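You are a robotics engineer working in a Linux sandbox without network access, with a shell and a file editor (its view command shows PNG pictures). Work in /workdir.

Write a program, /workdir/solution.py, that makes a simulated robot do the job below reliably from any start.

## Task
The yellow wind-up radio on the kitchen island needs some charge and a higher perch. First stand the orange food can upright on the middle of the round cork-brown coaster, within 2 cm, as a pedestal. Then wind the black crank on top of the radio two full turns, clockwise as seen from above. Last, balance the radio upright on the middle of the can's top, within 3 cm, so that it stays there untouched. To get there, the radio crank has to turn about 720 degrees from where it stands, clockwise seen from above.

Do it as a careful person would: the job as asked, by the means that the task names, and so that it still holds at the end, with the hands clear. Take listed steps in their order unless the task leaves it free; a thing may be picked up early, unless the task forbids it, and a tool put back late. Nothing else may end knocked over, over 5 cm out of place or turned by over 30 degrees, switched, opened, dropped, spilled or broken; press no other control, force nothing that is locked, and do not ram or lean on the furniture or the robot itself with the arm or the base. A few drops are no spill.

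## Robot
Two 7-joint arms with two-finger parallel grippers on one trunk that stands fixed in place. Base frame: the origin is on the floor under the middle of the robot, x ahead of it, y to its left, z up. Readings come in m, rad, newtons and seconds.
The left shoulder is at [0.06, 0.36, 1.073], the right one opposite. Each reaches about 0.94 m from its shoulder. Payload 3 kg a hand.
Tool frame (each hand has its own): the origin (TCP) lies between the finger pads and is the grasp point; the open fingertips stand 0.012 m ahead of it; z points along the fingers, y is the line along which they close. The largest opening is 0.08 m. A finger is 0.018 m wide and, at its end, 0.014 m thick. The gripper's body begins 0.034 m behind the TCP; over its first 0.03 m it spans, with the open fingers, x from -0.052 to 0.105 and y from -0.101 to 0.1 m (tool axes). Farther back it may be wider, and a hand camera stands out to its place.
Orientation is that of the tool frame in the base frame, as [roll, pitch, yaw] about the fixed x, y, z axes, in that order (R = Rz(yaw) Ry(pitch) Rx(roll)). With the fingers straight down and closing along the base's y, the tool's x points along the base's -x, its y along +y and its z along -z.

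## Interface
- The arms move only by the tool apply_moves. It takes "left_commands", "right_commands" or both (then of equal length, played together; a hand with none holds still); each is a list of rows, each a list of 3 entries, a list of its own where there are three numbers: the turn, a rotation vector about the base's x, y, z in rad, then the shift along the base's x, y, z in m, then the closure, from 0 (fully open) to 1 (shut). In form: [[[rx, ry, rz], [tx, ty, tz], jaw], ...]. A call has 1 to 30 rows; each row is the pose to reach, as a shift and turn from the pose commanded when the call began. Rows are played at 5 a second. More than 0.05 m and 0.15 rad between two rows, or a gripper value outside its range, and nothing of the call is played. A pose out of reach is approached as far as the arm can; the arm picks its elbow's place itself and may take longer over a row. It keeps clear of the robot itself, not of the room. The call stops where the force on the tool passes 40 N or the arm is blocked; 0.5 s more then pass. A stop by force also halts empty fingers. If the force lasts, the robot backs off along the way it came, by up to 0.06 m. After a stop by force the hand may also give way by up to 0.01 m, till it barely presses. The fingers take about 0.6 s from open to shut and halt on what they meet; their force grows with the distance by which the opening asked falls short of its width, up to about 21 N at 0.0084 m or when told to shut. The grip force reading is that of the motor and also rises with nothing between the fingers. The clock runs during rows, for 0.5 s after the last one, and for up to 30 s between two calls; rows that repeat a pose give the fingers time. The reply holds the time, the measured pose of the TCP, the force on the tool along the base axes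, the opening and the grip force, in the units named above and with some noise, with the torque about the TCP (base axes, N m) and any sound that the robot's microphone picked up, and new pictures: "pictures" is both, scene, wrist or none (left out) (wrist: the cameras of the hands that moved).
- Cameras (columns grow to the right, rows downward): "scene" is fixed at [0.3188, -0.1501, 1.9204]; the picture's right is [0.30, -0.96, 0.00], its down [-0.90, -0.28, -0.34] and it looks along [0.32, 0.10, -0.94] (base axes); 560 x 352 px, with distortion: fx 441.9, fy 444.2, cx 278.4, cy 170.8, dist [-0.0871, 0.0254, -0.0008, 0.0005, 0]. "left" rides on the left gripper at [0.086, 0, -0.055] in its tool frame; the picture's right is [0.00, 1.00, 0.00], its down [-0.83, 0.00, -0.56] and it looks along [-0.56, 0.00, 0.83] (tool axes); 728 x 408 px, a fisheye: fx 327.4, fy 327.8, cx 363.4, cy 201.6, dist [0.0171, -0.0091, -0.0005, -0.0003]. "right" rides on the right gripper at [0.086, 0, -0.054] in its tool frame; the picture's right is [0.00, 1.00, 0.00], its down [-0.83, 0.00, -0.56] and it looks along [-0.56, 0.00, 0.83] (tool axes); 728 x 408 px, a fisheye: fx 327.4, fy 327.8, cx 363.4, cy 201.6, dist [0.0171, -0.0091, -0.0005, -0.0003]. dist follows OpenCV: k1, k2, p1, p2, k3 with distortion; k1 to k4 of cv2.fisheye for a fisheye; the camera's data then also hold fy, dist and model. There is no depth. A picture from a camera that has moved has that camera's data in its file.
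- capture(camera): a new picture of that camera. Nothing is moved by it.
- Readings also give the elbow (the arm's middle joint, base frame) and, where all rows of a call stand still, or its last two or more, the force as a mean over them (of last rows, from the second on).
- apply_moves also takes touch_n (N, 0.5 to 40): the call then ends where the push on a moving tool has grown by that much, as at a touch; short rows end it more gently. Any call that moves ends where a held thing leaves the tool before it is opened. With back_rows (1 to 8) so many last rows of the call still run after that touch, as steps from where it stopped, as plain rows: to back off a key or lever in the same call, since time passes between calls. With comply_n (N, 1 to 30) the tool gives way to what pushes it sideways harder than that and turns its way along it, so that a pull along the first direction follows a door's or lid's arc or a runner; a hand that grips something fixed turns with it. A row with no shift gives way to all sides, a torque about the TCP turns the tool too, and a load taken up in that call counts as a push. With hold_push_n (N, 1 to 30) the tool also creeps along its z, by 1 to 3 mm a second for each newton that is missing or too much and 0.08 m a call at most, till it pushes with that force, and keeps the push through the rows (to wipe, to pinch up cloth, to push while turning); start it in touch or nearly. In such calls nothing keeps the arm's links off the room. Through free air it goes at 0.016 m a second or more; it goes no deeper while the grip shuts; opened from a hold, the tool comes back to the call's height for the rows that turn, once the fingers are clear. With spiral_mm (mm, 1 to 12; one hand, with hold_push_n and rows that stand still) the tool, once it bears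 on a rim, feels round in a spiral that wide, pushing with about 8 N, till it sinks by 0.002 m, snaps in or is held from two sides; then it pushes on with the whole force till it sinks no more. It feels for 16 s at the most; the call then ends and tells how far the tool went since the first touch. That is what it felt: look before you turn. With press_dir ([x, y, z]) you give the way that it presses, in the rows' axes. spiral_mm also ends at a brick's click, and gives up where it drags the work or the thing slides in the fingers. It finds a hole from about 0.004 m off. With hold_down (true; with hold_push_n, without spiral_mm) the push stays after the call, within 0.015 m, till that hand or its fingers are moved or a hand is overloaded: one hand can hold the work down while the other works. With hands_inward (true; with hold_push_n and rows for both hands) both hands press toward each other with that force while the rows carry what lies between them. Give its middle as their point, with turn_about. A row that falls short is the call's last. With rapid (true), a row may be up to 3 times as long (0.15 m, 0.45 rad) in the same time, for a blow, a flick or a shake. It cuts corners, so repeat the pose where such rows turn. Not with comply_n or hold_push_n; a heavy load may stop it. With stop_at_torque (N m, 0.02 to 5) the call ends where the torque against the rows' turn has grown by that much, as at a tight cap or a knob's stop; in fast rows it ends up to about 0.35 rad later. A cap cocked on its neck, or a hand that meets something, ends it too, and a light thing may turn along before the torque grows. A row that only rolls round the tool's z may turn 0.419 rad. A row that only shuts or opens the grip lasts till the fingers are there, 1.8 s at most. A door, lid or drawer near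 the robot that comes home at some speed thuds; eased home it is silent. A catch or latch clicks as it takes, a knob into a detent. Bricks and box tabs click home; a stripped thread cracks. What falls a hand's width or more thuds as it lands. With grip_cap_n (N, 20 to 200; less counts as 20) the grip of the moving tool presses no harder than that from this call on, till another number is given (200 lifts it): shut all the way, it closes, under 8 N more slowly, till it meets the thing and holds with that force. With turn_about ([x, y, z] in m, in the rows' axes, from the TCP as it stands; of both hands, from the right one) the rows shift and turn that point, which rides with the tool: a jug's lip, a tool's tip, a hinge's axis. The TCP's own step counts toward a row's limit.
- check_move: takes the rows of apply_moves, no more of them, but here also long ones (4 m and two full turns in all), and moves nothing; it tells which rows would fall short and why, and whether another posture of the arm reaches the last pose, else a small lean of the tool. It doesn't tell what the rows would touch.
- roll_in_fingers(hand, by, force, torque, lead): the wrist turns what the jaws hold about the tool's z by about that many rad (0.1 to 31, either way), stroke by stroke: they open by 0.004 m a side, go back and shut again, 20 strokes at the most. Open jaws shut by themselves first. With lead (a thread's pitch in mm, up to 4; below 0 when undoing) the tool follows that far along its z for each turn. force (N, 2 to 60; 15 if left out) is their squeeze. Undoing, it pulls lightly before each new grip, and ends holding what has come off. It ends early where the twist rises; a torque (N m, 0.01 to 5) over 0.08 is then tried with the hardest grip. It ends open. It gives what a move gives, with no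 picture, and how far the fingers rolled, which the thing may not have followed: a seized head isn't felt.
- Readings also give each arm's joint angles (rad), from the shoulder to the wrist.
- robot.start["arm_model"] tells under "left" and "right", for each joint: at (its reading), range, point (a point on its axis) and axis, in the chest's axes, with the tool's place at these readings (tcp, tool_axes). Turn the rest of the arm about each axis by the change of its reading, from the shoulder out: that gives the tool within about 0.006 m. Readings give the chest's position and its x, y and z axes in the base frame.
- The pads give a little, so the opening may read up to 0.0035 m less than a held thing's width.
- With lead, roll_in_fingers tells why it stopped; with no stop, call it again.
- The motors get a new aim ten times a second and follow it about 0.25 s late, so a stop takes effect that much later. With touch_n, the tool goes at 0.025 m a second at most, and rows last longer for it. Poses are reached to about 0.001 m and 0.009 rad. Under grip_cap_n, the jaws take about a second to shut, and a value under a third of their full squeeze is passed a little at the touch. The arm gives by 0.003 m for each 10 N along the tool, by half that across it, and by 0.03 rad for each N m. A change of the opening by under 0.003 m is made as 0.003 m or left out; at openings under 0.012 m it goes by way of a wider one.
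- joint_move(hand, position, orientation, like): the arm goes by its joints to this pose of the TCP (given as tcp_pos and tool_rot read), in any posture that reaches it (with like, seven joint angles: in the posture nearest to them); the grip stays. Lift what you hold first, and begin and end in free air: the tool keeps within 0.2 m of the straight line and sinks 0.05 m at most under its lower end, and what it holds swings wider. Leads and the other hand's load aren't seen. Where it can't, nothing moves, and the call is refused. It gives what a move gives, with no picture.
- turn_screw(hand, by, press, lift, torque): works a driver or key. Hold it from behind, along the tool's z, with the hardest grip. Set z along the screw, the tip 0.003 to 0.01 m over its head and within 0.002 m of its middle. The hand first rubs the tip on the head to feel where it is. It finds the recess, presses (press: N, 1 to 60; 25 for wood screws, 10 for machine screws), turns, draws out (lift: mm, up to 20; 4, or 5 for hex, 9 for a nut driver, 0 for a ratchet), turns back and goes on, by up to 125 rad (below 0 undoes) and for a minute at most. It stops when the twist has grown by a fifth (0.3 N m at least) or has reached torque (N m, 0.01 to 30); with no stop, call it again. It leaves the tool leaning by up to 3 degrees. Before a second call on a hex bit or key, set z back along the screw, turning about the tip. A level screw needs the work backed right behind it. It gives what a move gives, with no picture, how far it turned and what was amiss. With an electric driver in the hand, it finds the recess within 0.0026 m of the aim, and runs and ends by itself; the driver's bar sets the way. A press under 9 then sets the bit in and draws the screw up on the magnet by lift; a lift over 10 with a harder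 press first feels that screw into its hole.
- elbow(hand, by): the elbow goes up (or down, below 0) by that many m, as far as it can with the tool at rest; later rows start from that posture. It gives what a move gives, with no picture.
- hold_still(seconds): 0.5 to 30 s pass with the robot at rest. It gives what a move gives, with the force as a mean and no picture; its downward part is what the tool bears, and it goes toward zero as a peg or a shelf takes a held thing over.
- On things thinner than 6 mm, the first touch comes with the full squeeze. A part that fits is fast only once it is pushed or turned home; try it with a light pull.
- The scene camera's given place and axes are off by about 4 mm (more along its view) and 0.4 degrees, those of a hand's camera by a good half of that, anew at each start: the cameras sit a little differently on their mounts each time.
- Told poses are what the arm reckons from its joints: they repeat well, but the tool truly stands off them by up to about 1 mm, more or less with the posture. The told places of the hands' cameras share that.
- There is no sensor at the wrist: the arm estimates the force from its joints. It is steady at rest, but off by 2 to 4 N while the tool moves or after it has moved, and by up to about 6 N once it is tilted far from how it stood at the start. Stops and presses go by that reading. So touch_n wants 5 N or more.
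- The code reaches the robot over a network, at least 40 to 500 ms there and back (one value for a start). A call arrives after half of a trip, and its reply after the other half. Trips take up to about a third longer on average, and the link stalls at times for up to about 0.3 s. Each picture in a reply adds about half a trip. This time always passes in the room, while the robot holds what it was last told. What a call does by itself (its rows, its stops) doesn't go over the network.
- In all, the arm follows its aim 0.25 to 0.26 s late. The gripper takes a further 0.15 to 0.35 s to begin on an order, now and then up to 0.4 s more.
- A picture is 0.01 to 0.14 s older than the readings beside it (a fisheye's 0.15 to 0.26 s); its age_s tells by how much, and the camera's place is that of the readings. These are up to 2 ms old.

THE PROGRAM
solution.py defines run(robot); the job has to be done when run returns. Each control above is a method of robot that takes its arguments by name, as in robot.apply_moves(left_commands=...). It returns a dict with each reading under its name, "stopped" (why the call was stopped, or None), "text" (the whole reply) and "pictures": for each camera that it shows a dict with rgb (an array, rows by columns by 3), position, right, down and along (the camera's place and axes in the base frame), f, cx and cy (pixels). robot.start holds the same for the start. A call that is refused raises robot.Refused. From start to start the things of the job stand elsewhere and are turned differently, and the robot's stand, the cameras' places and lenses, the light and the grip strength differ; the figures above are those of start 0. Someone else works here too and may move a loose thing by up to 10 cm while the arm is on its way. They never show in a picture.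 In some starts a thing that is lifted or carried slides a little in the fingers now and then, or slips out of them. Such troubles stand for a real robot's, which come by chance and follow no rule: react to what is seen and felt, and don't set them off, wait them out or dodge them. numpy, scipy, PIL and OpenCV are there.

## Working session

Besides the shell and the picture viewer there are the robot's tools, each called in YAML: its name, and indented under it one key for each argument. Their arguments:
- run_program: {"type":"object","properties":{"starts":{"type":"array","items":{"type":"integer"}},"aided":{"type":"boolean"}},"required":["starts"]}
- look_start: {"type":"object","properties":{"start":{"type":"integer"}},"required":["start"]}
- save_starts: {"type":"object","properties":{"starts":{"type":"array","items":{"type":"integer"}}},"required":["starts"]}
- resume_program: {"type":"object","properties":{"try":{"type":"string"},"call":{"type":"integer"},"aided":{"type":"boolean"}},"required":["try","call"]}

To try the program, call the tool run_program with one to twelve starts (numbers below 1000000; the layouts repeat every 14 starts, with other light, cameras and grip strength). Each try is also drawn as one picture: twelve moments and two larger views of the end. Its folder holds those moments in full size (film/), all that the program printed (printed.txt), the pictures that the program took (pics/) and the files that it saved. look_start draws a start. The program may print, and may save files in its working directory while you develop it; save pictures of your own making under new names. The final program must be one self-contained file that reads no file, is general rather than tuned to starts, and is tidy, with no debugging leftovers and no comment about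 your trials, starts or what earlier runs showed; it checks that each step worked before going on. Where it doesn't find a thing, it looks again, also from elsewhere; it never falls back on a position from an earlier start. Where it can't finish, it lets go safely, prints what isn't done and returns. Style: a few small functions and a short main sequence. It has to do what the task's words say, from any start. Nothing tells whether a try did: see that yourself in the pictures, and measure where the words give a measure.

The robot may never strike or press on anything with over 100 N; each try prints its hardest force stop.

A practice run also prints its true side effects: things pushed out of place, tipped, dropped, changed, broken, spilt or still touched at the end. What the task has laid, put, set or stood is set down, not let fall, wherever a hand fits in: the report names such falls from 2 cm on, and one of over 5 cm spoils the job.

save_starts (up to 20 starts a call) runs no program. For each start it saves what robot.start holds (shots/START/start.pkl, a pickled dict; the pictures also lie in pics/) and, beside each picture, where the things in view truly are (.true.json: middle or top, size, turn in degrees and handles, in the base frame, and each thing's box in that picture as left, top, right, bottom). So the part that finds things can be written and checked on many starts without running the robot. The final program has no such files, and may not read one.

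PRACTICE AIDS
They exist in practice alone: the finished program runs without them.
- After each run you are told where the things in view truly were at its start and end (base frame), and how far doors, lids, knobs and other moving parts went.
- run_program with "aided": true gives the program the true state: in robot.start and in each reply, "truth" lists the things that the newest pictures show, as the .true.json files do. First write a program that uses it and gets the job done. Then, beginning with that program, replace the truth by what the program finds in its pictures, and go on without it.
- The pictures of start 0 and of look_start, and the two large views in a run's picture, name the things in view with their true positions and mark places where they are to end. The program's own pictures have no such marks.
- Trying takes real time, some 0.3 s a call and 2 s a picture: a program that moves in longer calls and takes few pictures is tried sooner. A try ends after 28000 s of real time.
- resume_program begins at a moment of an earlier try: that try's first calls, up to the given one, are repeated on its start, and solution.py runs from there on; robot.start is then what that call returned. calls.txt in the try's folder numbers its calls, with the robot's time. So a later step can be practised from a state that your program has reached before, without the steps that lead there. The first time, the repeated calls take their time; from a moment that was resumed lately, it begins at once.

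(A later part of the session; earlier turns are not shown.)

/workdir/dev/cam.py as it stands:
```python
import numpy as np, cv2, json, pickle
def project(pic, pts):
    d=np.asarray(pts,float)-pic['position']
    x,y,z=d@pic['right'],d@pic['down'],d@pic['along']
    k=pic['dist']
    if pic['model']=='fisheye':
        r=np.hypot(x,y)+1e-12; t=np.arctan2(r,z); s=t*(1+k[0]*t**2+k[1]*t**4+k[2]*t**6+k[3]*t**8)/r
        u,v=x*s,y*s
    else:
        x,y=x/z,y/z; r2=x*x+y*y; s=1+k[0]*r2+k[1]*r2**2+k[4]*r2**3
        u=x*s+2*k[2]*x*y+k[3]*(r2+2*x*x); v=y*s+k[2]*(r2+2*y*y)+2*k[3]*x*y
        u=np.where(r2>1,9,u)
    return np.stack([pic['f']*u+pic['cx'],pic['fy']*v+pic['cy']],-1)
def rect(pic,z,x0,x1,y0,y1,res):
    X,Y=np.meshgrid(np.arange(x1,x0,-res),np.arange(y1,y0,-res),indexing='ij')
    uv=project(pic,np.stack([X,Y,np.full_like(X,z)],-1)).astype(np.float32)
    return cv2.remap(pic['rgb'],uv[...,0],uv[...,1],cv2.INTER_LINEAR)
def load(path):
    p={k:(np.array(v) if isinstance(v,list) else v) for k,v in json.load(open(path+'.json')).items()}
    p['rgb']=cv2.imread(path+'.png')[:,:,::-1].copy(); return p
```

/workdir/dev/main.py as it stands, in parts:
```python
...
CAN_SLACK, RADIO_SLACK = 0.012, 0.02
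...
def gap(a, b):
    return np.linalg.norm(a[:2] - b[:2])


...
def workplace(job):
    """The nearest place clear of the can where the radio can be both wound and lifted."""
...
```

```bash
cd /workdir && cat dev/main.py
```

```text
"""Stands the can on the coaster, winds the radio's crank two turns and balances the radio on the can.

Things are found by matching drawings of their shapes to the hand cameras' pictures. What was last
seen decides which step comes next, so a thing that slips or gets moved is simply seen to again.
"""
from collections import namedtuple
from itertools import product

import cv2
import numpy as np
from scipy.optimize import minimize
from scipy.spatial.transform import Rotation

TABLE, ISLAND_FRONT = 0.91, 0.5
COASTER_HEIGHT, CAN_HEIGHT = 0.006, 0.11
PERCH = TABLE + COASTER_HEIGHT + CAN_HEIGHT
CAN_WIDTH, RADIO_WIDTH, KNOB_WIDTH, OPEN = 0.073, 0.07, 0.0175, 0.08
CRANK_ARM, HALF_LENGTH = 0.048, 0.0875
KNOB_HOLD, BODY_HOLD = 0.126, 0.078    # heights of the two grips above the radio's foot
WINDING, WINDING_SLACK, STROKE = np.radians([728, 10, 250])
CAN_SLACK, RADIO_SLACK = 0.012, 0.02
REACH = 0.70                           # shoulder to wrist, short of the straight arm
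APPROACH = 0.08
HOVER = 0.028                          # of a carried thing above what it passes over
SPACING = 0.165                        # between the middles of the radio and the can
MOST_STEPS = 24
TILTS = np.radians(np.arange(0, 51, 5))
HANDOVER = np.array([0.6, 0.0])        # both hands reach here
PARK = np.array([0.44, 0.41, 1.3, -0.7, 0.4, 0])
LOOKOUTS = [PARK, np.array([0.45, 0.1, 1.3, 0, 0.1, 0]), np.array([0.65, 0.3, 1.28, -1.3, 0.3, 0])]

# A thing's pose is [x, y, z of its foot, yaw, pitch, crank turned clockwise].
# A hand's pose is [x, y, z, heading, tilt of the fingers toward the heading, sideways lean].
X, Y, Z, YAW, PITCH, CRANK = range(6)
HEADING = YAW


class Setback(Exception):
    """A step went wrong, and has to be begun again."""


class Hopeless(Exception):
    """The job cannot go on."""


# ---------------------------------------------------------------- geometry

def wrap(angle, period=2 * np.pi):
    return (angle + period / 2) % period - period / 2


def unit(angle):
    return np.array([np.cos(angle), np.sin(angle)])


def gap(a, b):
    return np.linalg.norm(a[:2] - b[:2])


def tool_pose(place, height, heading, tilt=0.0):
    return np.array([place[X], place[Y], height, heading, tilt, 0.0])


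def attitude(pose):
    return Rotation.from_euler('ZYX', pose[3:] * [1, -1, 1]) * Rotation.from_euler('y', np.pi)


def backed(pose, back=APPROACH, aside=0.0):
    """The hand's pose drawn back along the fingers, and shifted to the camera's side."""
    return pose + np.r_[attitude(pose).apply([aside, 0, -back]), 0, 0, 0]


def raised(pose, by):
    return pose + [0, 0, by, 0, 0, 0]


def level(pose, height):
    return raised(pose, height - pose[Z])


def corner(start, end):
    """A waypoint that keeps a move on the near side of the island, where it is free."""
    return np.array([min(start[X], end[X]), max(start, end, key=lambda place: place[X])[Y]])


# ---------------------------------------------------------------- seeing

def box(xs, ys, zs):
    return np.array(list(product(xs, ys, zs)))


def drum(radius, zs, x=0.0):
    return np.array([[*(radius * unit(a) + [x, 0]), z] for a in np.arange(32) * np.pi / 16 for z in zs])


def rounded_box(xs, half_width, low, high):
    return np.vstack([box(xs, (b - half_width, half_width - b), (low + a, high - a))
                      for a, b in ((0, 0.008), (0.0024, 0.0024), (0.008, 0))])


OTHER, ORANGE, CORK, YELLOW, BLACK, WOOD = range(6)
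LABEL, LID, DISC = drum(0.036, (0.04, 0.1)), drum(0.0365, (0.1, 0.107)), drum(0.05, (0, COASTER_HEIGHT))
CASE = rounded_box((-0.079, 0.079), 0.032, 0.006, 0.087)
CAPS = [rounded_box((0.079 * end, HALF_LENGTH * end), 0.036, 0, 0.085) for end in (-1, 1)]
HANDLE = [drum(0.007, (0.087, 0.098)), box((0, 0.052), (-0.007, 0.007), (0.098, 0.103)),
          drum(0.008, (0.103, 0.13), CRANK_ARM)]

Kind = namedtuple('Kind', 'colours colour_height solidity foot step free least_match')
KINDS = {'can': Kind([ORANGE], 0.07, 0.4, TABLE + COASTER_HEIGHT / 2, 0.01, [X, Y], 0.33),
         'coaster': Kind([CORK], COASTER_HEIGHT, 1.0, TABLE, 0.01, [X, Y], 0.4),
         'radio': Kind([YELLOW, BLACK], 0.08, 1.0, TABLE, 0.02, [X, Y, YAW, CRANK], 0.35)}
NUDGES = np.diag([0.006, 0.006, 0.006, 0.08, 0.06, 0.12])
FOCAL, CENTRE, SIZE = 330, np.array([630, 330]), np.array([1260, 560])


def shape(name, pose, eye):
    """A thing's convex parts with their colours, from the back to the front as the eye sees them."""
    turn = Rotation.from_euler('ZY', pose[[YAW, PITCH]]).as_matrix()
    parts = [(ORANGE, LABEL), (OTHER, LID)] if name == 'can' else [(CORK, DISC)]
    if name == 'radio':
        lengthwise = (eye - pose[:3]) @ turn[:, 0]
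        parts = [(BLACK, cap) for cap in (CAPS if lengthwise > 0 else CAPS[::-1])]
        parts.insert(1 if abs(lengthwise) > CASE[:, X].max() else 2, (YELLOW, CASE))
        wound = Rotation.from_euler('z', -pose[CRANK]).as_matrix()
        parts += [(BLACK, part @ wound.T) for part in HANDLE]
    return [(colour, part @ turn.T + pose[:3]) for colour, part in parts]


def white_balanced(rgb):
    """The picture scaled so that the pale counter top comes out white."""
    rgb = rgb.astype('f4') / 255
    _, sat, val = cv2.split(cv2.cvtColor(rgb, cv2.COLOR_RGB2HSV))
    pale = sat <= max(0.3, np.percentile(sat, 20))
    low, high = np.percentile(val[pale & (val >= min(0.3, val[pale].max()))], [60, 90])
    return rgb / np.median(rgb[pale & (val >= low) & (val <= high)], axis=0)


def colour_classes(rgb):
    hue, sat, val = cv2.split(cv2.cvtColor(rgb, cv2.COLOR_RGB2HSV))
    yellow = (hue > 36) & (hue < 65) & (sat > 0.55) & (val > 0.33)
    orange = (hue > 10) & (hue <= 36) & (sat > 0.6)
    wood = orange & (cv2.blur(orange * np.where(hue > 28, 1.0, -0.4), (41, 41)) > 0)    # less red than the can
    cork = (hue > 28) & (hue < 41) & (sat > 0.28)
    return np.select([yellow, val < 0.4, wood, orange, cork], [YELLOW, BLACK, WOOD, ORANGE, CORK], OTHER)


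def agreement(drawn, seen, solidity):
    """The overlap of two masks; with a low solidity, gaps in the colour count for less."""
    both = np.sum(drawn & seen)
    return both / (both + solidity * np.sum(drawn & ~seen) + np.sum(seen & ~drawn) / solidity + 1)


class View:
    """A hand camera's picture, straightened and sorted by colour."""

    def __init__(self, picture):
        self.eye = np.array(picture['position'], float)
        self.axes = np.array([picture[axis] for axis in ('right', 'down', 'along')])
        lens = np.array([[picture['f'], 0, picture['cx']], [0, picture['fy'], picture['cy']], [0, 0, 1]])
        pinhole = np.array([[FOCAL, 0, CENTRE[0]], [0, FOCAL, CENTRE[1]], [0, 0, 1.0]])
        col, row = cv2.fisheye.initUndistortRectifyMap(lens, np.array(picture['dist']), np.eye(3), pinhole,
                                                       SIZE, cv2.CV_32F)
        x, y = (col - picture['cx']) / picture['f'], (row - picture['cy']) / picture['fy']
        fingers = (y > 0.5) | ((y > 0.22) & (abs(x) > 0.3))
        self.clear = (np.hypot(x, y) < 1.08) & (row > 1) & ~fingers
        rgb = cv2.remap(white_balanced(picture['rgb']), col, row, cv2.INTER_LINEAR)
        self.shade, self.colours = rgb.max(2), colour_classes(rgb)

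    def project(self, points):
        local = (points - self.eye) @ self.axes.T
        return FOCAL * local[..., :2] / np.maximum(local[..., 2:], 0.01) + CENTRE

    def sample(self, image, grid):
        return cv2.remap(image.astype('f4'), self.project(grid).astype('f4'), None, cv2.INTER_LINEAR)

    def draw(self, parts, size, origin=0, stride=1):
        image = np.zeros(size, 'u1')
        for colour, part in parts:
            pixels = np.rint((self.project(part) - origin) / stride * 16).astype('i4')
            cv2.fillConvexPoly(image, cv2.convexHull(pixels), colour, shift=4)
        return image

    def leave_out(self, name, pose):
        """Disregards what a known thing hides."""
        body = [(1, drum(0.039, (0, CAN_HEIGHT)) + pose[:3])] if name == 'can' else shape(name, pose, self.eye)
        self.clear &= self.draw(body, self.clear.shape) == 0

    def matcher(self, name, pose, size, margin, colours):
        """A function that rates poses near this one, in a window of about size by size pixels."""
        points = np.vstack([part for _, part in shape(name, pose, self.eye)])
        pixels = self.project(points[:, None] + margin * np.vstack([self.axes[:2], -self.axes[:2]]))
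        low, high = np.clip([pixels.min((0, 1)), pixels.max((0, 1))], 0, SIZE - 1).astype(int)
        stride = int(np.sqrt(np.prod(high - low)) / size) + 1
        window = np.s_[low[1]:high[1] + 1:stride, low[0]:high[0] + 1:stride]
        clear = self.clear[window]
        seen = self.colours[window][clear]

        def match(trial):
            drawn = self.draw(shape(name, trial, self.eye), clear.shape, low, stride)[clear]
            return np.mean([agreement(drawn == c, seen == c, KINDS[name].solidity) for c in colours])
        return match

    def mount_error(self, tool):
        """How far the camera sits off its told place (tool axes), from the edges of the open fingers' pads."""
        shifts = np.arange(-0.009, 0.009, 0.0001)

        def edge(start, end, way):
            grid = np.linspace([*start, 0.012], [*end, 0.012], 30) + shifts[:, None, None] * way
            shade = self.sample(self.shade, tool[:3] + grid @ attitude(tool).as_matrix().T)
            profile = np.clip(shade, 0.3, 0.45).mean(1)
            return shifts[np.argmax(profile[10:] - profile[:-10]) + 5]
        flanks = [edge([-0.006, 0.059 * side], [0.004, 0.0526 * side], [0, side, 0]) for side in (1, -1)]
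        x, y = np.mean(flanks) / 0.64, (flanks[0] - flanks[1]) / 2
        tip = min(edge([0.008, y + 0.044 * side], [0.008, y + 0.049 * side], [1, 0, 0]) for side in (1, -1))
        return np.array([x, y, (tip - x) / 1.16])


def search(view, name):
    """The rough pose on the island that suits the thing's main colour best, or None."""
    kind = KINDS[name]
    xs, ys = np.arange(ISLAND_FRONT + 0.02, 1.0, kind.step), np.arange(-0.4, 0.5, kind.step)
    grid = np.stack(np.meshgrid(xs, ys, kind.foot), -1)[:, :, 0]

    def share(colour, height):
        mask = (view.colours == colour) & view.clear
        return view.sample(cv2.blur(mask.astype('f4'), (31, 31)), grid + [0, 0, height])
    likely = share(kind.colours[0], kind.colour_height) > 0.02
    if name == 'can':
        likely &= np.maximum(share(WOOD, 0), share(WOOD, CAN_HEIGHT)) < 0.15
    yaws = np.arange(6) * np.pi / 6 if YAW in kind.free else [0]
    poses = [np.array([*spot, yaw, 0, 0]) for spot in grid[likely] for yaw in yaws]
    return max(poses, key=lambda pose: view.matcher(name, pose, 60, 0.08, kind.colours[:1])(pose), default=None)


def fit(view, name, pose, free):
    """Refines the free entries of a pose; gives the match and the pose."""
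    simplex = np.vstack([np.zeros(len(free)), np.eye(len(free))])
    for size, margin in ((100, 0.04), (260, 0.02), (260, 0.02)):
        match = view.matcher(name, pose, size, margin, KINDS[name].colours)
        if CRANK in free:
            pose = max((pose + k * NUDGES[CRANK] for k in range(-26, 27)), key=match)
        best = minimize(lambda q: -match(pose + q @ NUDGES[free]), simplex[0], method='Nelder-Mead',
                        options=dict(initial_simplex=simplex, xatol=0.02, fatol=1e-3))
        pose = pose + best.x @ NUDGES[free]
    return match(pose), pose


def locate(view, name, known=None):
    """The thing's pose, found afresh or near its known one, or None if it does not show."""
    kind = KINDS[name]
    fits = [fit(view, name, pose, kind.free) for pose in (search(view, name), known) if pose is not None]
    fits = [(match, pose) for match, pose in fits if match >= kind.least_match and pose[X] > ISLAND_FRONT]
    return max(fits, key=lambda found: found[0], default=(0, None))[1]


# ---------------------------------------------------------------- moving

class Hand:
    def __init__(self, robot, side):
        self.robot, self.side, self.reading = robot, side, robot.start
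        self.sign = 1 if side == 'left' else -1
        self.shoulder = np.array([0.06, 0.36 * self.sign, 1.073])
        self.jaw = 0.0
        self.held_width = None
        self.resting = None    # the pose in which what it has lifted can be put down
        self.mount_errors = []

    @property
    def pose(self):
        place, turn = (np.array(self.reading[self.side + key]) for key in ('_tcp_pos', '_tool_rot'))
        upright = Rotation.from_euler('xyz', turn) * Rotation.from_euler('y', np.pi)
        heading, pitch, lean = upright.as_euler('ZYX')
        middle = self.wrist_middle(place)
        return np.r_[place, middle + wrap(heading - middle), -pitch, lean]

    @property
    def holding(self):
        return self.held_width is not None and abs(self.reading[self.side + '_grip_width'] - self.held_width) < 0.004

    def bearing(self, place):
        return np.arctan2(place[Y] - self.shoulder[Y], place[X] - self.shoulder[X])

    def wrist_middle(self, place):
        """The heading at which the wrist can turn equally far both ways."""
        return self.bearing(place) - 0.8 * self.sign

    def stretch(self, pose):
        """The distance from the shoulder to the wrist that a pose needs."""
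        fingers = np.r_[np.sin(pose[PITCH]) * unit(pose[HEADING]), -np.cos(pose[PITCH])]
        span = pose[:3] - 0.2065 * fingers - self.shoulder
        along = span @ fingers
        return np.hypot(along, np.linalg.norm(span - along * fingers) - 0.088)

    def tilt_for(self, height, *places):
        """The least outward tilt with which the hand reaches all these places."""
        def need(tilt):
            return max(REACH, *(self.stretch(tool_pose(p, height, self.bearing(p), tilt)) for p in places))
        return min(TILTS, key=need)

    def play(self, poses, **options):
        """Goes through the poses, and tells whether the last was reached."""
        for first in range(0, len(poses), 30):
            part, here = poses[first:first + 30], self.pose
            rows = [[(attitude(pose) * attitude(here).inv()).as_rotvec().tolist(),
                     (pose - here)[:3].tolist(), self.jaw] for pose in part]
            self.reading = self.robot.apply_moves(**{self.side + '_commands': rows}, **options)
            miss = self.pose - part[-1]
            if self.reading['stopped'] or np.linalg.norm(miss[:3]) > 0.008 or np.linalg.norm(miss[3:]) > 0.04:
                return False
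        return True

    def move(self, goal, step=0.03, **options):
        way = goal - self.pose
        rows = int(max(np.linalg.norm(way[:3]) / step, np.abs(way[3:]).sum() / 0.1)) + 1
        return self.play(np.linspace(self.pose, goal, rows + 1)[1:], **options)

    def go(self, goal, step=0.03):
        """A move that has to arrive, with whatever is held still in the fingers."""
        arrived = self.move(goal, step)
        if self.held_width and not self.holding:
< truncated lines 322-362 >
... thing is first put down."""
        if self.holding and self.resting is not None:
            self.move(level(self.resting, self.pose[Z]), 0.015)
            self.set_down(self.resting[Z])
        if self.jaw > 0 or self.pose[Z] < PERCH + 0.05:
            self.release()


class Job:
    """The two hands, of which one works while the other waits aside, and what they last saw."""

    def __init__(self, robot):
        self.active, self.idle = self.hands = Hand(robot, 'right'), Hand(robot, 'left')
        self.things = {}
        self.crank_goal = None
        self.mishaps = 0

    @property
    def perched(self):
        return self.things['radio'][Z] > PERCH - 0.01

    def facing(self, hand, place):
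        """A heading toward a place, a little different after each mishap so that it is not repeated."""
        return hand.bearing(place) + 0.3 * np.sin(2 * self.mishaps)

    def use(self, hand):
        if hand is not self.active:
            self.active.park()
            self.active, self.idle = hand, self.active

    def spot(self, view, name):
        """Notes where a thing shows in a view, and gives its whole pose there, or None."""
        if name == 'coaster' and 'can' in self.things:
            view.leave_out('can', self.things['can'])
        pose = locate(view, name, self.things.get(name))
        if pose is not None:
            self.things.setdefault(name, np.zeros(6))[:3] = pose[:3]
        return pose

    def find(self, *names):
        """Looks for things from where the hands are, then from other places; gives what the first look showed."""
        sightings = []
        for hand, place in [(self.active, None), (self.idle, None), *product(self.hands, LOOKOUTS)]:
            if place is not None:
                self.use(hand)
                hand.park(place)
            view = hand.look()
            sightings.append({name: self.spot(view, name) for name in names})
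            names = [name for name in names if sightings[-1][name] is None]
            if not names:
                return sightings[0]
        raise Hopeless(f'no upright {" or ".join(names)} is to be seen')

    def inspect(self, hand, name, heading=None):
        """Takes a close look at a thing, and tells whether it was where it had been seen."""
        self.use(hand)
        known = self.things[name].copy()
        heading = self.facing(hand, known) if heading is None else heading
        places = [backed(tool_pose(known, known[Z] + 0.11, heading, tilt), 0.1, 0.02) for tilt in TILTS]
        hand.move(min(places, key=lambda pose: max(hand.stretch(pose), REACH)))
        seen = self.find(*(('can', 'coaster') if name == 'can' else (name,)))[name]
        if seen is None or np.linalg.norm((seen - known)[:3]) > 0.025 or hand is not self.active:
            self.mishaps += 1
            return False
        if name == 'radio':
            self.count_turns(seen)
        return True

    def count_turns(self, seen):
        """Takes over the radio's seen angles, with the whole and half turns that are known already."""
        radio = self.things['radio']
        radio[YAW] += wrap(seen[YAW] - radio[YAW], np.pi)
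        radio[CRANK] += wrap(radio[YAW] - seen[YAW] + seen[CRANK] - radio[CRANK])
        if self.crank_goal is None:
            self.crank_goal = radio[CRANK] + WINDING

    def take(self, hand, name, grasp, width):
        """Feels its way down to a grasp, and shuts the fingers if the thing is still there."""
        hand.go(backed(grasp))
        hand.move(grasp, 0.005, touch_n=10)
        if np.linalg.norm((hand.pose - grasp)[:3]) > 0.008:
            raise Setback(f'the fingers did not get around the {name}')
        match, seen = fit(hand.look(), name, self.things[name], [X, Y])
        if match < 0.3 or gap(seen, self.things[name]) > 0.012:
            raise Setback(f'the {name} is no longer between the fingers')
        hand.grip(width)

    def lift(self, hand, name, height):
        """Lifts the held thing's foot to a height, and checks that it came along."""
        if hand.resting is None:
            hand.resting = hand.pose
        thing = self.things[name]
        hand.go(raised(hand.resting, height - thing[Z]), 0.012)
        _, seen = fit(hand.look(), name, level(thing, height), [Z, PITCH] if name == 'radio' else [Z])
        lowest = seen[Z] - HALF_LENGTH * abs(seen[PITCH])
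        if lowest < height - 0.016 or not hand.holding:
            raise Setback(f'the {name} slid in the fingers')

    def carry(self, hand, name, place, heading):
        """Moves the lifted thing level, to a place where it could be put down."""
        start, thing = hand.pose, self.things[name]
        way = np.r_[place[:2] - thing[:2], 0, heading - start[HEADING], 0, 0]
        hand.go(start + way, 0.018)
        thing += way
        hand.resting += way


# ---------------------------------------------------------------- planning

Lift = namedtuple('Lift', 'hand heading tilt final_heading')


def carry_plan(job):
    """The hand that takes the can and where to: the coaster, or first to where the other hand reaches."""
    can, coaster = job.things['can'], job.things['coaster']

    def easiest(*places):
        return min(job.hands, key=lambda hand: max(gap(place, hand.shoulder) for place in places))

    def tilt(*places):
        return easiest(*places).tilt_for(PERCH, *places)
    if tilt(can, coaster) > max(0.5, tilt(can), tilt(coaster)):
        return easiest(can), HANDOVER
    return easiest(can, coaster), coaster


def lift_plan(job, hand):
    """The grip across the radio, and the turn, with which a hand best reaches the can's top."""
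    radio, sideways = job.things['radio'], -hand.sign * np.pi / 2
    knob = radio[YAW] - (radio[CRANK] if job.crank_goal is None else job.crank_goal)
    heading = sideways + wrap(radio[YAW] - sideways, np.pi)
    # The knob has room under the camera's side of the hand; under the other side only at a tilt.
    tilts = (0.21, 0.32, 0.43) if np.cos(knob - heading) > 0 else (0.0,)
    finals = np.linspace(sideways, hand.bearing(job.things['can']), 4)
    options = [Lift(hand, heading, tilt, final) for tilt in tilts for final in finals]
    return min(options, key=lambda plan: perch_stretch(job, plan))


def lift_plans(job):
    """The plans of the hands that reach the can's top, or else of the one that comes nearest."""
    plans = [lift_plan(job, hand) for hand in job.hands]
    least = min(perch_stretch(job, plan) for plan in plans)
    return [plan for plan in plans if perch_stretch(job, plan) == least]


def perch_stretch(job, plan):
    pose = tool_pose(job.things['can'], PERCH + BODY_HOLD, plan.final_heading, plan.tilt)
    return max(REACH + 0.01, plan.hand.stretch(backed(pose)), plan.hand.stretch(raised(pose, HOVER)))


def lift_stretch(plan, place):
    return plan.hand.stretch(tool_pose(place, PERCH + BODY_HOLD + HOVER, plan.heading, plan.tilt))


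def wind_stretch(hand, place):
    knob = place[:2] + CRANK_ARM * unit(hand.bearing(place))
    return hand.stretch(tool_pose(knob, TABLE + KNOB_HOLD + APPROACH, 0))


def drag_way(radio, place):
    return [radio[:2], np.array([place[X], min(radio[Y], place[Y])]), place]


def workplace(job):
    """The nearest place clear of the can where the radio can be both wound and lifted."""
    radio, can, plans = job.things['radio'], job.things['can'], lift_plans(job)

    def cost(place):
        start, bend, end = drag_way(radio, place)
        room = np.linalg.norm(np.linspace([start, bend], [bend, end], 10) - can[:2], axis=2).min()
        stretch = max(min(wind_stretch(hand, place) for hand in job.hands),
                      min(lift_stretch(plan, place) for plan in plans))
        excess = [2 * (stretch - REACH), 0.15 - room, SPACING - gap(place, can)]
        return gap(place, radio) + 20 * np.maximum(excess, 0).sum()
    return min(box(np.arange(0.6, 0.8, 0.01), np.arange(min(radio[Y], -0.14), 0.15, 0.01), [0])[:, :2], key=cost)


def next_step(job):
    """The step that is due. Each step works to half the slack allowed here, so that it is not asked for twice."""
    can, coaster, radio = (job.things[name] for name in KINDS)
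    if job.perched:
        return perch_radio if gap(radio, can) > RADIO_SLACK else None
    if gap(can, coaster) > CAN_SLACK:
        return stand_can
    if gap(radio, workplace(job)) > 0.018:
        return draw_radio_near
    if job.crank_goal is None or abs(job.crank_goal - radio[CRANK]) > WINDING_SLACK:
        return wind_crank
    return perch_radio


# ---------------------------------------------------------------- the steps

def centre_over_coaster(job, hand):
    """Follows the coaster with the held can till it shows right below."""
    can, coaster = job.things['can'], job.things['coaster']
    for _ in range(3):
        view = hand.look()
        view.leave_out('can', raised(can, COASTER_HEIGHT + HOVER))
        if job.spot(view, 'coaster') is None and job.spot(job.idle.look(), 'coaster') is None:
            raise Setback('the coaster is out of sight')
        if gap(coaster, can) < 0.003:
            return
        job.carry(hand, 'can', coaster, hand.bearing(coaster))


def stand_can(job):
    can, (hand, goal) = job.things['can'], carry_plan(job)
    if not job.inspect(hand, 'can') or gap(can, job.things['coaster']) < CAN_SLACK / 2:
        return
    tilt = hand.tilt_for(PERCH + 0.04, can, goal)
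    depth = 0.027 - 0.024 * np.sin(tilt) ** 2    # a tilted palm comes nearer to the rim
    job.take(hand, 'can', tool_pose(can, can[Z] + CAN_HEIGHT - depth, job.facing(hand, can), tilt), CAN_WIDTH)
    job.lift(hand, 'can', can[Z] + COASTER_HEIGHT + HOVER)
    for place in (corner(can, goal), goal):
        job.carry(hand, 'can', place, hand.bearing(place))
    if goal is not HANDOVER:
        centre_over_coaster(job, hand)
    if not hand.set_down(hand.resting[Z]):
        raise Setback('the can did not come to rest')
    hand.release()
    job.inspect(hand, 'can')


def take_knob(job, hand, heading, tilted):
    radio = job.things['radio']
    knob, height = radio[:2] + CRANK_ARM * unit(radio[YAW] - radio[CRANK]), radio[Z] + KNOB_HOLD
    tilt = hand.tilt_for(height + 0.04, knob) if tilted else 0.0
    job.take(hand, 'radio', tool_pose(knob, height, heading, tilt), KNOB_WIDTH)


def draw_radio_near(job):
    """Slides the radio by its knob, which a tilted hand reaches from farther away than its case."""
    radio = job.things['radio']
    hand = min(job.hands, key=lambda hand: gap(hand.shoulder, radio))
    if not job.inspect(hand, 'radio'):
        return
    start, *stops = drag_way(radio.copy(), workplace(job))
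    take_knob(job, hand, hand.bearing(radio), tilted=True)
    grasp = hand.pose
    for stop in stops:
        hand.go(grasp + np.r_[stop - start, 0, 0, 0, 0], 0.012)
        radio[:2] = stop
    hand.release()


def wind_crank(job):
    """Turns the knob round the hub with the wrist, stroke by stroke, and looks how far it has come."""
    radio = job.things['radio']
    hand = min(job.hands, key=lambda hand: wind_stretch(hand, radio))
    heading = hand.wrist_middle(radio) + STROKE / 2
    for _ in range(5):
        if not job.inspect(hand, 'radio', heading) or abs(job.crank_goal - radio[CRANK]) < WINDING_SLACK / 2:
            return
        by = np.clip(job.crank_goal - radio[CRANK], -0.4, STROKE)
        take_knob(job, hand, heading, tilted=False)
        start = hand.pose
        arm = np.arctan2(*(start - radio)[[Y, X]])
        hand.play([tool_pose(radio[:2] + gap(start, radio) * unit(arm - angle), start[Z], start[HEADING] - angle)
                   for angle in np.linspace(0, by, int(abs(by) / 0.1) + 2)[1:]])
        radio[CRANK] += start[HEADING] - hand.pose[HEADING]
        hand.release()


def case_grip(radio, heading, tilt):
    """The hand's pose for holding the radio; if tilted, a little off the middle, away from the knob."""
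    return tool_pose(radio[:2] - (0.005 if tilt else 0) * unit(heading), radio[Z] + BODY_HOLD, heading, tilt)


def can_moved(job):
    """Whether the waiting hand sees the can off its place, by more than a view from afar may err."""
    view, can = job.idle.look(), job.things['can']
    view.leave_out('radio', raised(job.things['radio'], HOVER))
    seen = locate(view, 'can', can)
    return seen is not None and 0.07 * gap(view.eye, can) < gap(seen, can) < 0.15


def set_on_can(job, plan):
    """Brings the lifted radio over the can and lowers it; then stands back to see where it is."""
    hand, radio = plan.hand, job.things['radio']
    radio[:3] = *job.things['can'][:2], PERCH
    radio[YAW] += plan.final_heading - hand.pose[HEADING]
    goal = case_grip(radio, plan.final_heading, plan.tilt)
    if hand.move(raised(goal, HOVER), 0.022) and hand.holding and not can_moved(job) and hand.set_down(goal[Z]):
        hand.release()
    else:
        print('Trying again: the radio was not set down on the can')
        hand.move(level(hand.pose, goal[Z] + HOVER), 0.012)
        hand.let_go()
    hand.park()
    job.find('radio')


def perch_radio(job):
    """Takes the radio by its case, carries it low till it is beside the can, and puts it on top."""
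    radio, can = job.things['radio'], job.things['can']
    hand = min(lift_plans(job), key=lambda plan: lift_stretch(plan, radio)).hand
    if not (job.perched or job.inspect(hand, 'can')):
        return
    if not job.inspect(hand, 'radio', lift_plan(job, hand).heading) or next_step(job) is not perch_radio:
        return
    plan = lift_plan(job, hand)
    job.take(hand, 'radio', case_grip(radio, plan.heading, plan.tilt), RADIO_WIDTH)
    if gap(radio, can) > SPACING:
        share = 1 - SPACING / gap(radio, can)
        heading = plan.heading + share * (plan.final_heading - plan.heading)
        job.lift(hand, 'radio', TABLE + HOVER)
        job.carry(hand, 'radio', radio + share * (can - radio), heading)
    job.lift(hand, 'radio', PERCH + HOVER)
    set_on_can(job, plan)


def report(step):
    """Prints what is left of the job if this step is the next one."""
    tasks = ['standing the can on the coaster', 'winding the crank', 'balancing the radio on the can']
    left = tasks[{stand_can: 0, draw_radio_near: 1, wind_crank: 1, perch_radio: 2, None: 3}[step]:]
    print(f'Not done: {", ".join(left)}' if left else 'Done: the wound radio stands on the can on the coaster')


def run(robot):
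    job, step = Job(robot), stand_can
    try:
        for hand in job.hands:
            hand.park()
        job.find(*KINDS)
        for _ in range(MOST_STEPS):
            try:
                step(job)
            except (Setback, robot.Refused) as setback:
                print(f'Trying again: {setback}')
                job.mishaps += 1
                job.active.let_go()
            step = next_step(job)
            if step is None:
                break
    except (Hopeless, robot.Refused) as reason:
        print(f'Giving up: {reason}')
        job.active.let_go()
    job.active.park()
    report(step)
```

```bash
cd /workdir && python dev/stats.py '019*' ; ls runs | tail -20
```

```text
019_start313 81 197.5 l perch_radio/carry/go [0.641 0.033 1.016] F[ 0.4 -0.1  1.3] w0.0501 STOP stopped in row 7 (left hand): the held thing left the tool; the com
019_start313 ## Trying again: the left hand lost its hold
019_start313 96 227.5 l perch_radio/lift/go [ 0.651 -0.003  1.016] F[-0.9  0.4  2.3] w0.0501 STOP stopped in row 3 (left hand): the held thing left the tool; the c
019_start313 ## Trying again: the left hand lost its hold
019_start314 81 193.9 l perch_radio/lift/go [ 0.685 -0.069  1.016] F[ 2.4 -3.3 -2.3] w0.05 STOP stopped in row 3 (left hand): the held thing left the tool; the com
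019_start314 ## Trying again: the left hand lost its hold
019_start314 94 219.0 l perch_radio/carry/go [0.655 0.028 1.016] F[ 2.  -2.   0.3] w0.05 STOP stopped in row 6 (left hand): the held thing left the tool; the comma
019_start314 ## Trying again: the left hand lost its hold
019_start314 112 252.9 l perch_radio/lift/go [0.625 0.121 1.066] F[ 1.3 -1.6 -2.6] w0.05 STOP stopped in row 5 (left hand): the held thing left the tool; the comma
019_start314 ## Trying again: the left hand lost its hold
019_start316 100 236.7 l perch_radio/carry/go [0.688 0.042 1.016] F[-0.8 -0.4  0.5] w0.05 STOP stopped in row 6 (left hand): the held thing left the tool; the comm
019_start316 ## Trying again: the left hand lost its hold
019_start320 9 18.3 l stand_can/take [0.708 0.098 1.032] F[-2.1  0.3  1.5] w0.08 STOP stopped in row 12 (left hand): the force on the tool changed by as muc
019_start320 ## Trying again: the fingers did not get around the can
019_start321 7 16.3 r stand_can/take [ 0.617 -0.065  1.032] F[-0.1  0.5  1. ] w0.08 STOP stopped in row 12 (right hand): the force on the tool changed by as mu
019_start321 ## Trying again: the fingers did not get around the can
('DR/inspect', 'radio') 13 miss 0 low 0.60 019_start317:6:r rms [2.1 2.3 0.  0.9 1.9] worst 019_start316:18:r [-1.1 -7.6]
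('DR/take', 'radio') 13 miss 0 low 0.49 019_start314:8:r rms [1.  2.1 0.  0.9 1.9] worst 019_start316:19:r [-1.9 -7. ]
('PR/inspect', 'can') 23 miss 0 low 0.49 019_start313:19:l rms [0.7 0.8 3.  0.  0. ] worst 019_start315:16:l [ 0.3 -2.1]
('PR/inspect', 'coaster') 23 miss 0 low 0.88 019_start313:24:l rms [0.7 0.9 0.  0.  0. ] worst 019_start316:24:l [ 0.6 -2. ]
('PR/inspect', 'radio') 23 miss 0 low 0.79 019_start318:18:l rms [0.8 1.1 0.  0.4 0.5] worst 019_start313:25:l [-0.8  1.9]
('PR/lift', 'radio') 28 miss 0 low 0.61 019_start310:21:r rms [0.8 1.3 1.3 0.4 0.5] worst 019_start313:18:l [-1.1  2.6]
('PR/set_on_can', 'radio') 12 miss 0 low 0.51 019_start320:25:r rms [ 3.7  4.4  0.   4.4 48.7] worst 019_start321:23:r [ -1.  -12.8]
('PR/set_on_can/can_moved', 'can') 12 miss 0 low 0.41 019_start311:21:r rms [ 6.3 10.4  3.   8.1  0. ] worst 019_start311:21:r [ 6.9 15.8]
('PR/take', 'radio') 18 miss 0 low 0.69 019_start321:19:r rms [1.  1.  0.  0.4 0.5] worst 019_start316:28:l [ 1.9 -1.3]
('SC/centre_over_coaster', 'coaster') 15 miss 0 low 0.92 019_start313:4:l rms [0.8 0.9 0.  0.  0. ] worst 019_start320:8:l [-1.6  1.9]
('SC/inspect', 'can') 28 miss 0 low 0.53 019_start313:1:l rms [1.7 1.4 3.  3.7 0. ] worst 019_start320:5:l [-3.7  2.8]
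('SC/inspect', 'coaster') 31 miss 3 low 0.76 019_start311:2:r rms [1.6 2.  0.  0.  0. ] worst 019_start320:5:l [-2.5  4.6]
('SC/lift', 'can') 12 miss 0 low 0.70 019_start314:3:l rms [1.6 1.5 4.7 0.  0. ] worst 019_start320:7:l [-2.7  3.8]
('SC/take', 'can') 12 miss 0 low 0.70 019_start314:2:l rms [1. 1. 3. 0. 0.] worst 019_start314:2:l [ 1.1 -2.2]
('WC/inspect', 'radio') 53 miss 0 low 0.59 019_start311:13:r rms [1.7 1.5 0.  0.5 1. ] worst 019_start316:17:r [4.1 6.2]
('WC/take', 'radio') 40 miss 0 low 0.50 019_start315:12:r rms [1.6 1.6 0.  0.4 1.1] worst 019_start316:16:r [5.3 8. ]
('find', 'can') 12 miss 0 low 0.48 019_start319:0:r rms [3.4 3.7 3.  0.  0. ] worst 019_start317:0:r [ 3.8 -5.8]
('find', 'coaster') 13 miss 1 low 0.77 019_start311:0:r rms [2. 7. 0. 0. 0.] worst 019_start312:0:r [  0.3 -19.7]
('find', 'radio') 12 miss 0 low 0.51 019_start314:0:r rms [4.1 4.1 0.  2.  4.1] worst 019_start318:0:r [-8.7  1.8]
[('perch_radio/lift/go', '11', '019_start314:142'), ('perch_radio/lift/look', '11', '019_start314:143'), ('perch_radio/carry/go', '12', '019_start314:111'), ('perch_radio/set_on_can', '9', '019_start314:147'), ('perch_radio/set_on_can/set_down', '9', '019_start314:149')]
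017_start302
017_start303
017_start304
017_start305
017_start306
017_start307
017_start308
017_start309
019_start310
019_start311
019_start312
019_start313
019_start314
019_start315
019_start316
019_start317
019_start318
019_start319
019_start320
019_start321
```

```bash
cd /workdir && sed -n 318,366p dev/main.py; python dev/tr.py '019_start320' | head -30; python dev/tr.py '019_start321' | head -24
```

```text
        """A move that has to arrive, with whatever is held still in the fingers."""
        arrived = self.move(goal, step)
        if self.held_width and not self.holding:
            raise Setback(f'the {self.side} hand lost its hold')
        if not arrived:
            raise Setback(f'the {self.side} hand did not get through')

    def park(self, place=PARK):
        self.move(place * [1, self.sign, 1, self.sign, 1, 1], 0.04)

    def look(self):
        self.play([self.pose], pictures='wrist')
        view, pose = View(self.reading['pictures'][self.side]), self.pose
        if self.jaw == 0 and pose[Z] > PERCH + 0.04:
            self.mount_errors.append(view.mount_error(pose))
        if self.mount_errors:
            view.eye -= attitude(pose).apply(np.median(self.mount_errors, axis=0))
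        return view

    def grip(self, width):
        """Squeezes a thing of this width; should it slip out, the fingers stop short of anything else."""
        self.jaw, self.held_width = min(1.0, 1 - (width - 0.02) / OPEN), width
        self.play([self.pose] * 2)
        if not self.holding:
            raise Setback(f'the {self.side} hand missed its grip')

    def set_down(self, height):
        """Lowers to about this height, till two touches in a row agree; tells whether the held thing rests."""
        for _ in range(5):
            before = self.pose
            met_nothing = self.move(level(before, height - 0.012), 0.004, touch_n=7)
            if met_nothing or not self.holding:
                return False
            if before[Z] - self.pose[Z] < 0.002:
                return True
        return False

    def release(self):
        self.jaw, self.held_width, self.resting = 0.0, None, None
        self.play([self.pose] * 2)
        self.move(backed(self.pose), 0.015)

    def let_go(self):
        """Gets clear after a setback; a lifted thing is first put down."""
        if self.holding and self.resting is not None:
            self.move(level(self.resting, self.pose[Z]), 0.015)
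            self.set_down(self.resting[Z])
        if self.jaw > 0 or self.pose[Z] < PERCH + 0.05:
            self.release()
===== 019_start320
3r p0 find [0.855 -0.189 0.910 -90 0 -0] ca 0.62[4 4] co 0.86[1 0] ra 0.58[6 -4 -2 0 7]
6l p1 SC/inspect [0.711 0.095 0.910 0 0 0] ca 0.89[-3 3] co 0.20[322 -265]
7r p2 SC/inspect [0.711 0.095 0.910 0 0 0] co 0.86[2 -1]
9 18.3 l stand_can/take [0.708 0.098 1.032] F[-2.1  0.3  1.5] w0.08 STOP stopped in row 12 (left hand): the force on the tool changed by as muc
## Trying again: the fingers did not get around the can
13l p3 SC/inspect [0.752 0.142 0.910 0 0 0] ca 0.80[-4 0] co 0.05[310 -272]
14r p4 SC/inspect [0.752 0.142 0.910 0 0 0] co 0.86[2 -1]
16l p5 SC/inspect [0.752 0.142 0.910 0 0 0] ca 0.90[-4 3] co 0.97[-2 5]
19l p6 SC/take [0.752 0.142 0.910 0 0 0] ca 0.89[-0 2]
22l p7 SC/lift [0.751 0.141 0.944 0 0 0] ca 0.87[-3 4 z6]
25l p8 SC/centre_over_coaster [0.544 0.114 0.943 0 0 0] co 0.93[-2 2]
31l p9 SC/inspect [0.544 0.114 0.916 0 0 0] ca 0.92[-0 1] co 0.91[-2 2]
34r p10 DR/inspect [0.855 -0.189 0.910 -90 0 -0] ra 0.68[3 -1 -0 0 1]
37r p11 DR/take [0.855 -0.189 0.910 -90 0 -0] ra 0.58[1 -0 -0 0 1]
45r p12 WC/inspect [0.727 -0.190 0.910 -79 0 11] ra 0.74[-1 -0 -0 0 -1]
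48r p13 WC/take [0.727 -0.190 0.910 -79 0 11] ra 0.68[-0 -0 -0 0 -1]
56r p14 WC/inspect [0.724 -0.186 0.910 -84 0 258] ra 0.75[-1 -0 0 0 0]
59r p15 WC/take [0.724 -0.186 0.910 -84 0 258] ra 0.56[-1 -1 0 0 0]
67r p16 WC/inspect [0.721 -0.185 0.910 -87 0 504] ra 0.71[-0 0 -0 0 -0]
70r p17 WC/take [0.721 -0.185 0.910 -87 0 504] ra 0.61[1 -0 -0 0 -0]
78r p18 WC/inspect [0.719 -0.184 0.910 -88 0 727] ra 0.74[-2 0 -0 0 -1]
80r p19 PR/inspect [0.719 -0.184 0.910 -88 0 727] ca 0.79[2 0] co 0.94[1 -0]
82r p20 PR/inspect [0.719 -0.184 0.910 -88 0 727] ra 0.81[0 -1 -0 0 -0]
85r p21 PR/take [0.719 -0.184 0.910 -88 0 727] ra 0.70[-1 -0 -0 0 -0]
88r p22 PR/lift [0.719 -0.184 0.938 -88 0 727] ra 0.66[0 -1 -0 0 -0]
91r p23 PR/lift [0.629 -0.028 1.054 -90 0 727] ra 0.61[-1 -0 1 0 -0]
93l p24 PR/set_on_can/can_moved [0.545 0.115 1.055 -90 0 727] ca 0.83[2 -3]
99r p25 PR/set_on_can [0.545 0.116 1.026 -90 0 727] ra 0.51[6 -6 -3 0 3]
## Done: the wound radio stands on the can on the coaster
===== 019_start321
3r p0 find [0.886 -0.173 0.910 -90 0 -0] ca 0.59[4 -6] co 0.84[-3 -6] ra 0.59[4 -4 -2 0 2]
5r p1 SC/inspect [0.618 -0.063 0.910 0 0 0] ca 0.68[-1 -3] co 0.92[-0 -3]
7 16.3 r stand_can/take [ 0.617 -0.065  1.032] F[-0.1  0.5  1. ] w0.08 STOP stopped in row 12 (right hand): the force on the tool changed by as mu
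## Trying again: the fingers did not get around the can
11r p2 SC/inspect [0.613 0.011 0.910 0 0 0] ca 0.60[-0 -3] co 0.92[1 -4]
14l p3 SC/inspect [0.613 0.011 0.910 0 0 0] ca 0.62[-2 2] co 0.98[-2 1]
17l p4 SC/take [0.613 0.011 0.910 0 0 0] ca 0.71[1 0]
20l p5 SC/lift [0.612 0.011 0.944 0 0 0] ca 0.70[-1 2 z5]
23l p6 SC/centre_over_coaster [0.545 0.105 0.943 0 1 0] co 0.95[-1 -0]
29l p7 SC/inspect [0.546 0.105 0.916 0 0 0] ca 0.75[1 -0] co 0.93[-0 -0]
32r p8 DR/inspect [0.886 -0.173 0.910 -90 0 -0] ra 0.61[3 -2 -0 0 -1]
35r p9 DR/take [0.886 -0.173 0.910 -90 0 -0] ra 0.56[1 0 -0 0 -1]
43r p10 WC/inspect [0.717 -0.176 0.910 -76 0 13] ra 0.73[-1 0 -0 0 -0]
46r p11 WC/take [0.717 -0.176 0.910 -76 0 13] ra 0.67[-1 1 -0 0 -0]
54r p12 WC/inspect [0.715 -0.173 0.910 -80 0 260] ra 0.75[-1 0 0 0 -0]
57r p13 WC/take [0.715 -0.173 0.910 -80 0 260] ra 0.52[-1 0 0 0 -0]
65r p14 WC/inspect [0.713 -0.172 0.910 -82 0 508] ra 0.66[-1 1 1 0 0]
68r p15 WC/take [0.713 -0.172 0.910 -82 0 508] ra 0.59[0 1 1 0 0]
76r p16 WC/inspect [0.710 -0.170 0.910 -82 0 726] ra 0.72[-1 1 0 0 -1]
78r p17 PR/inspect [0.710 -0.170 0.910 -82 0 726] ca 0.66[1 -1] co 0.93[-0 -1]
80r p18 PR/inspect [0.710 -0.170 0.910 -82 0 726] ra 0.83[2 -1 0 0 1]
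83r p19 PR/take [0.710 -0.170 0.910 -82 0 726] ra 0.69[0 -1 0 0 1]
86r p20 PR/lift [0.711 -0.171 0.937 -82 0 726] ra 0.67[1 0 0 -0 1]
```

```bash
cd /workdir && cp dev/main.py dev/main_v4.py && python - <<'E'
s=open('dev/main.py').read()
s=s.replace("CAN_SLACK, RADIO_SLACK = 0.012, 0.02\n","CAN_SLACK, RADIO_SLACK, WORKPLACE_SLACK = 0.012, 0.02, 0.018\n")
s=s.replace("if gap(radio, workplace(job)) > 0.018:","if gap(radio, workplace(job)) > WORKPLACE_SLACK:")
open('dev/main.py','w').write(s)
E
cp dev/main.py solution.py && python -c "import solution" && grep -n "truth\|open(\|WORKPLACE" solution.py; python -m pyflakes solution.py 2>&1 | head; awk 'length>120' solution.py | wc -l
```

```text
21:CAN_SLACK, RADIO_SLACK, WORKPLACE_SLACK = 0.012, 0.02, 0.018
545:    if gap(radio, workplace(job)) > WORKPLACE_SLACK:
python3.13: No module named pyflakes
0
```

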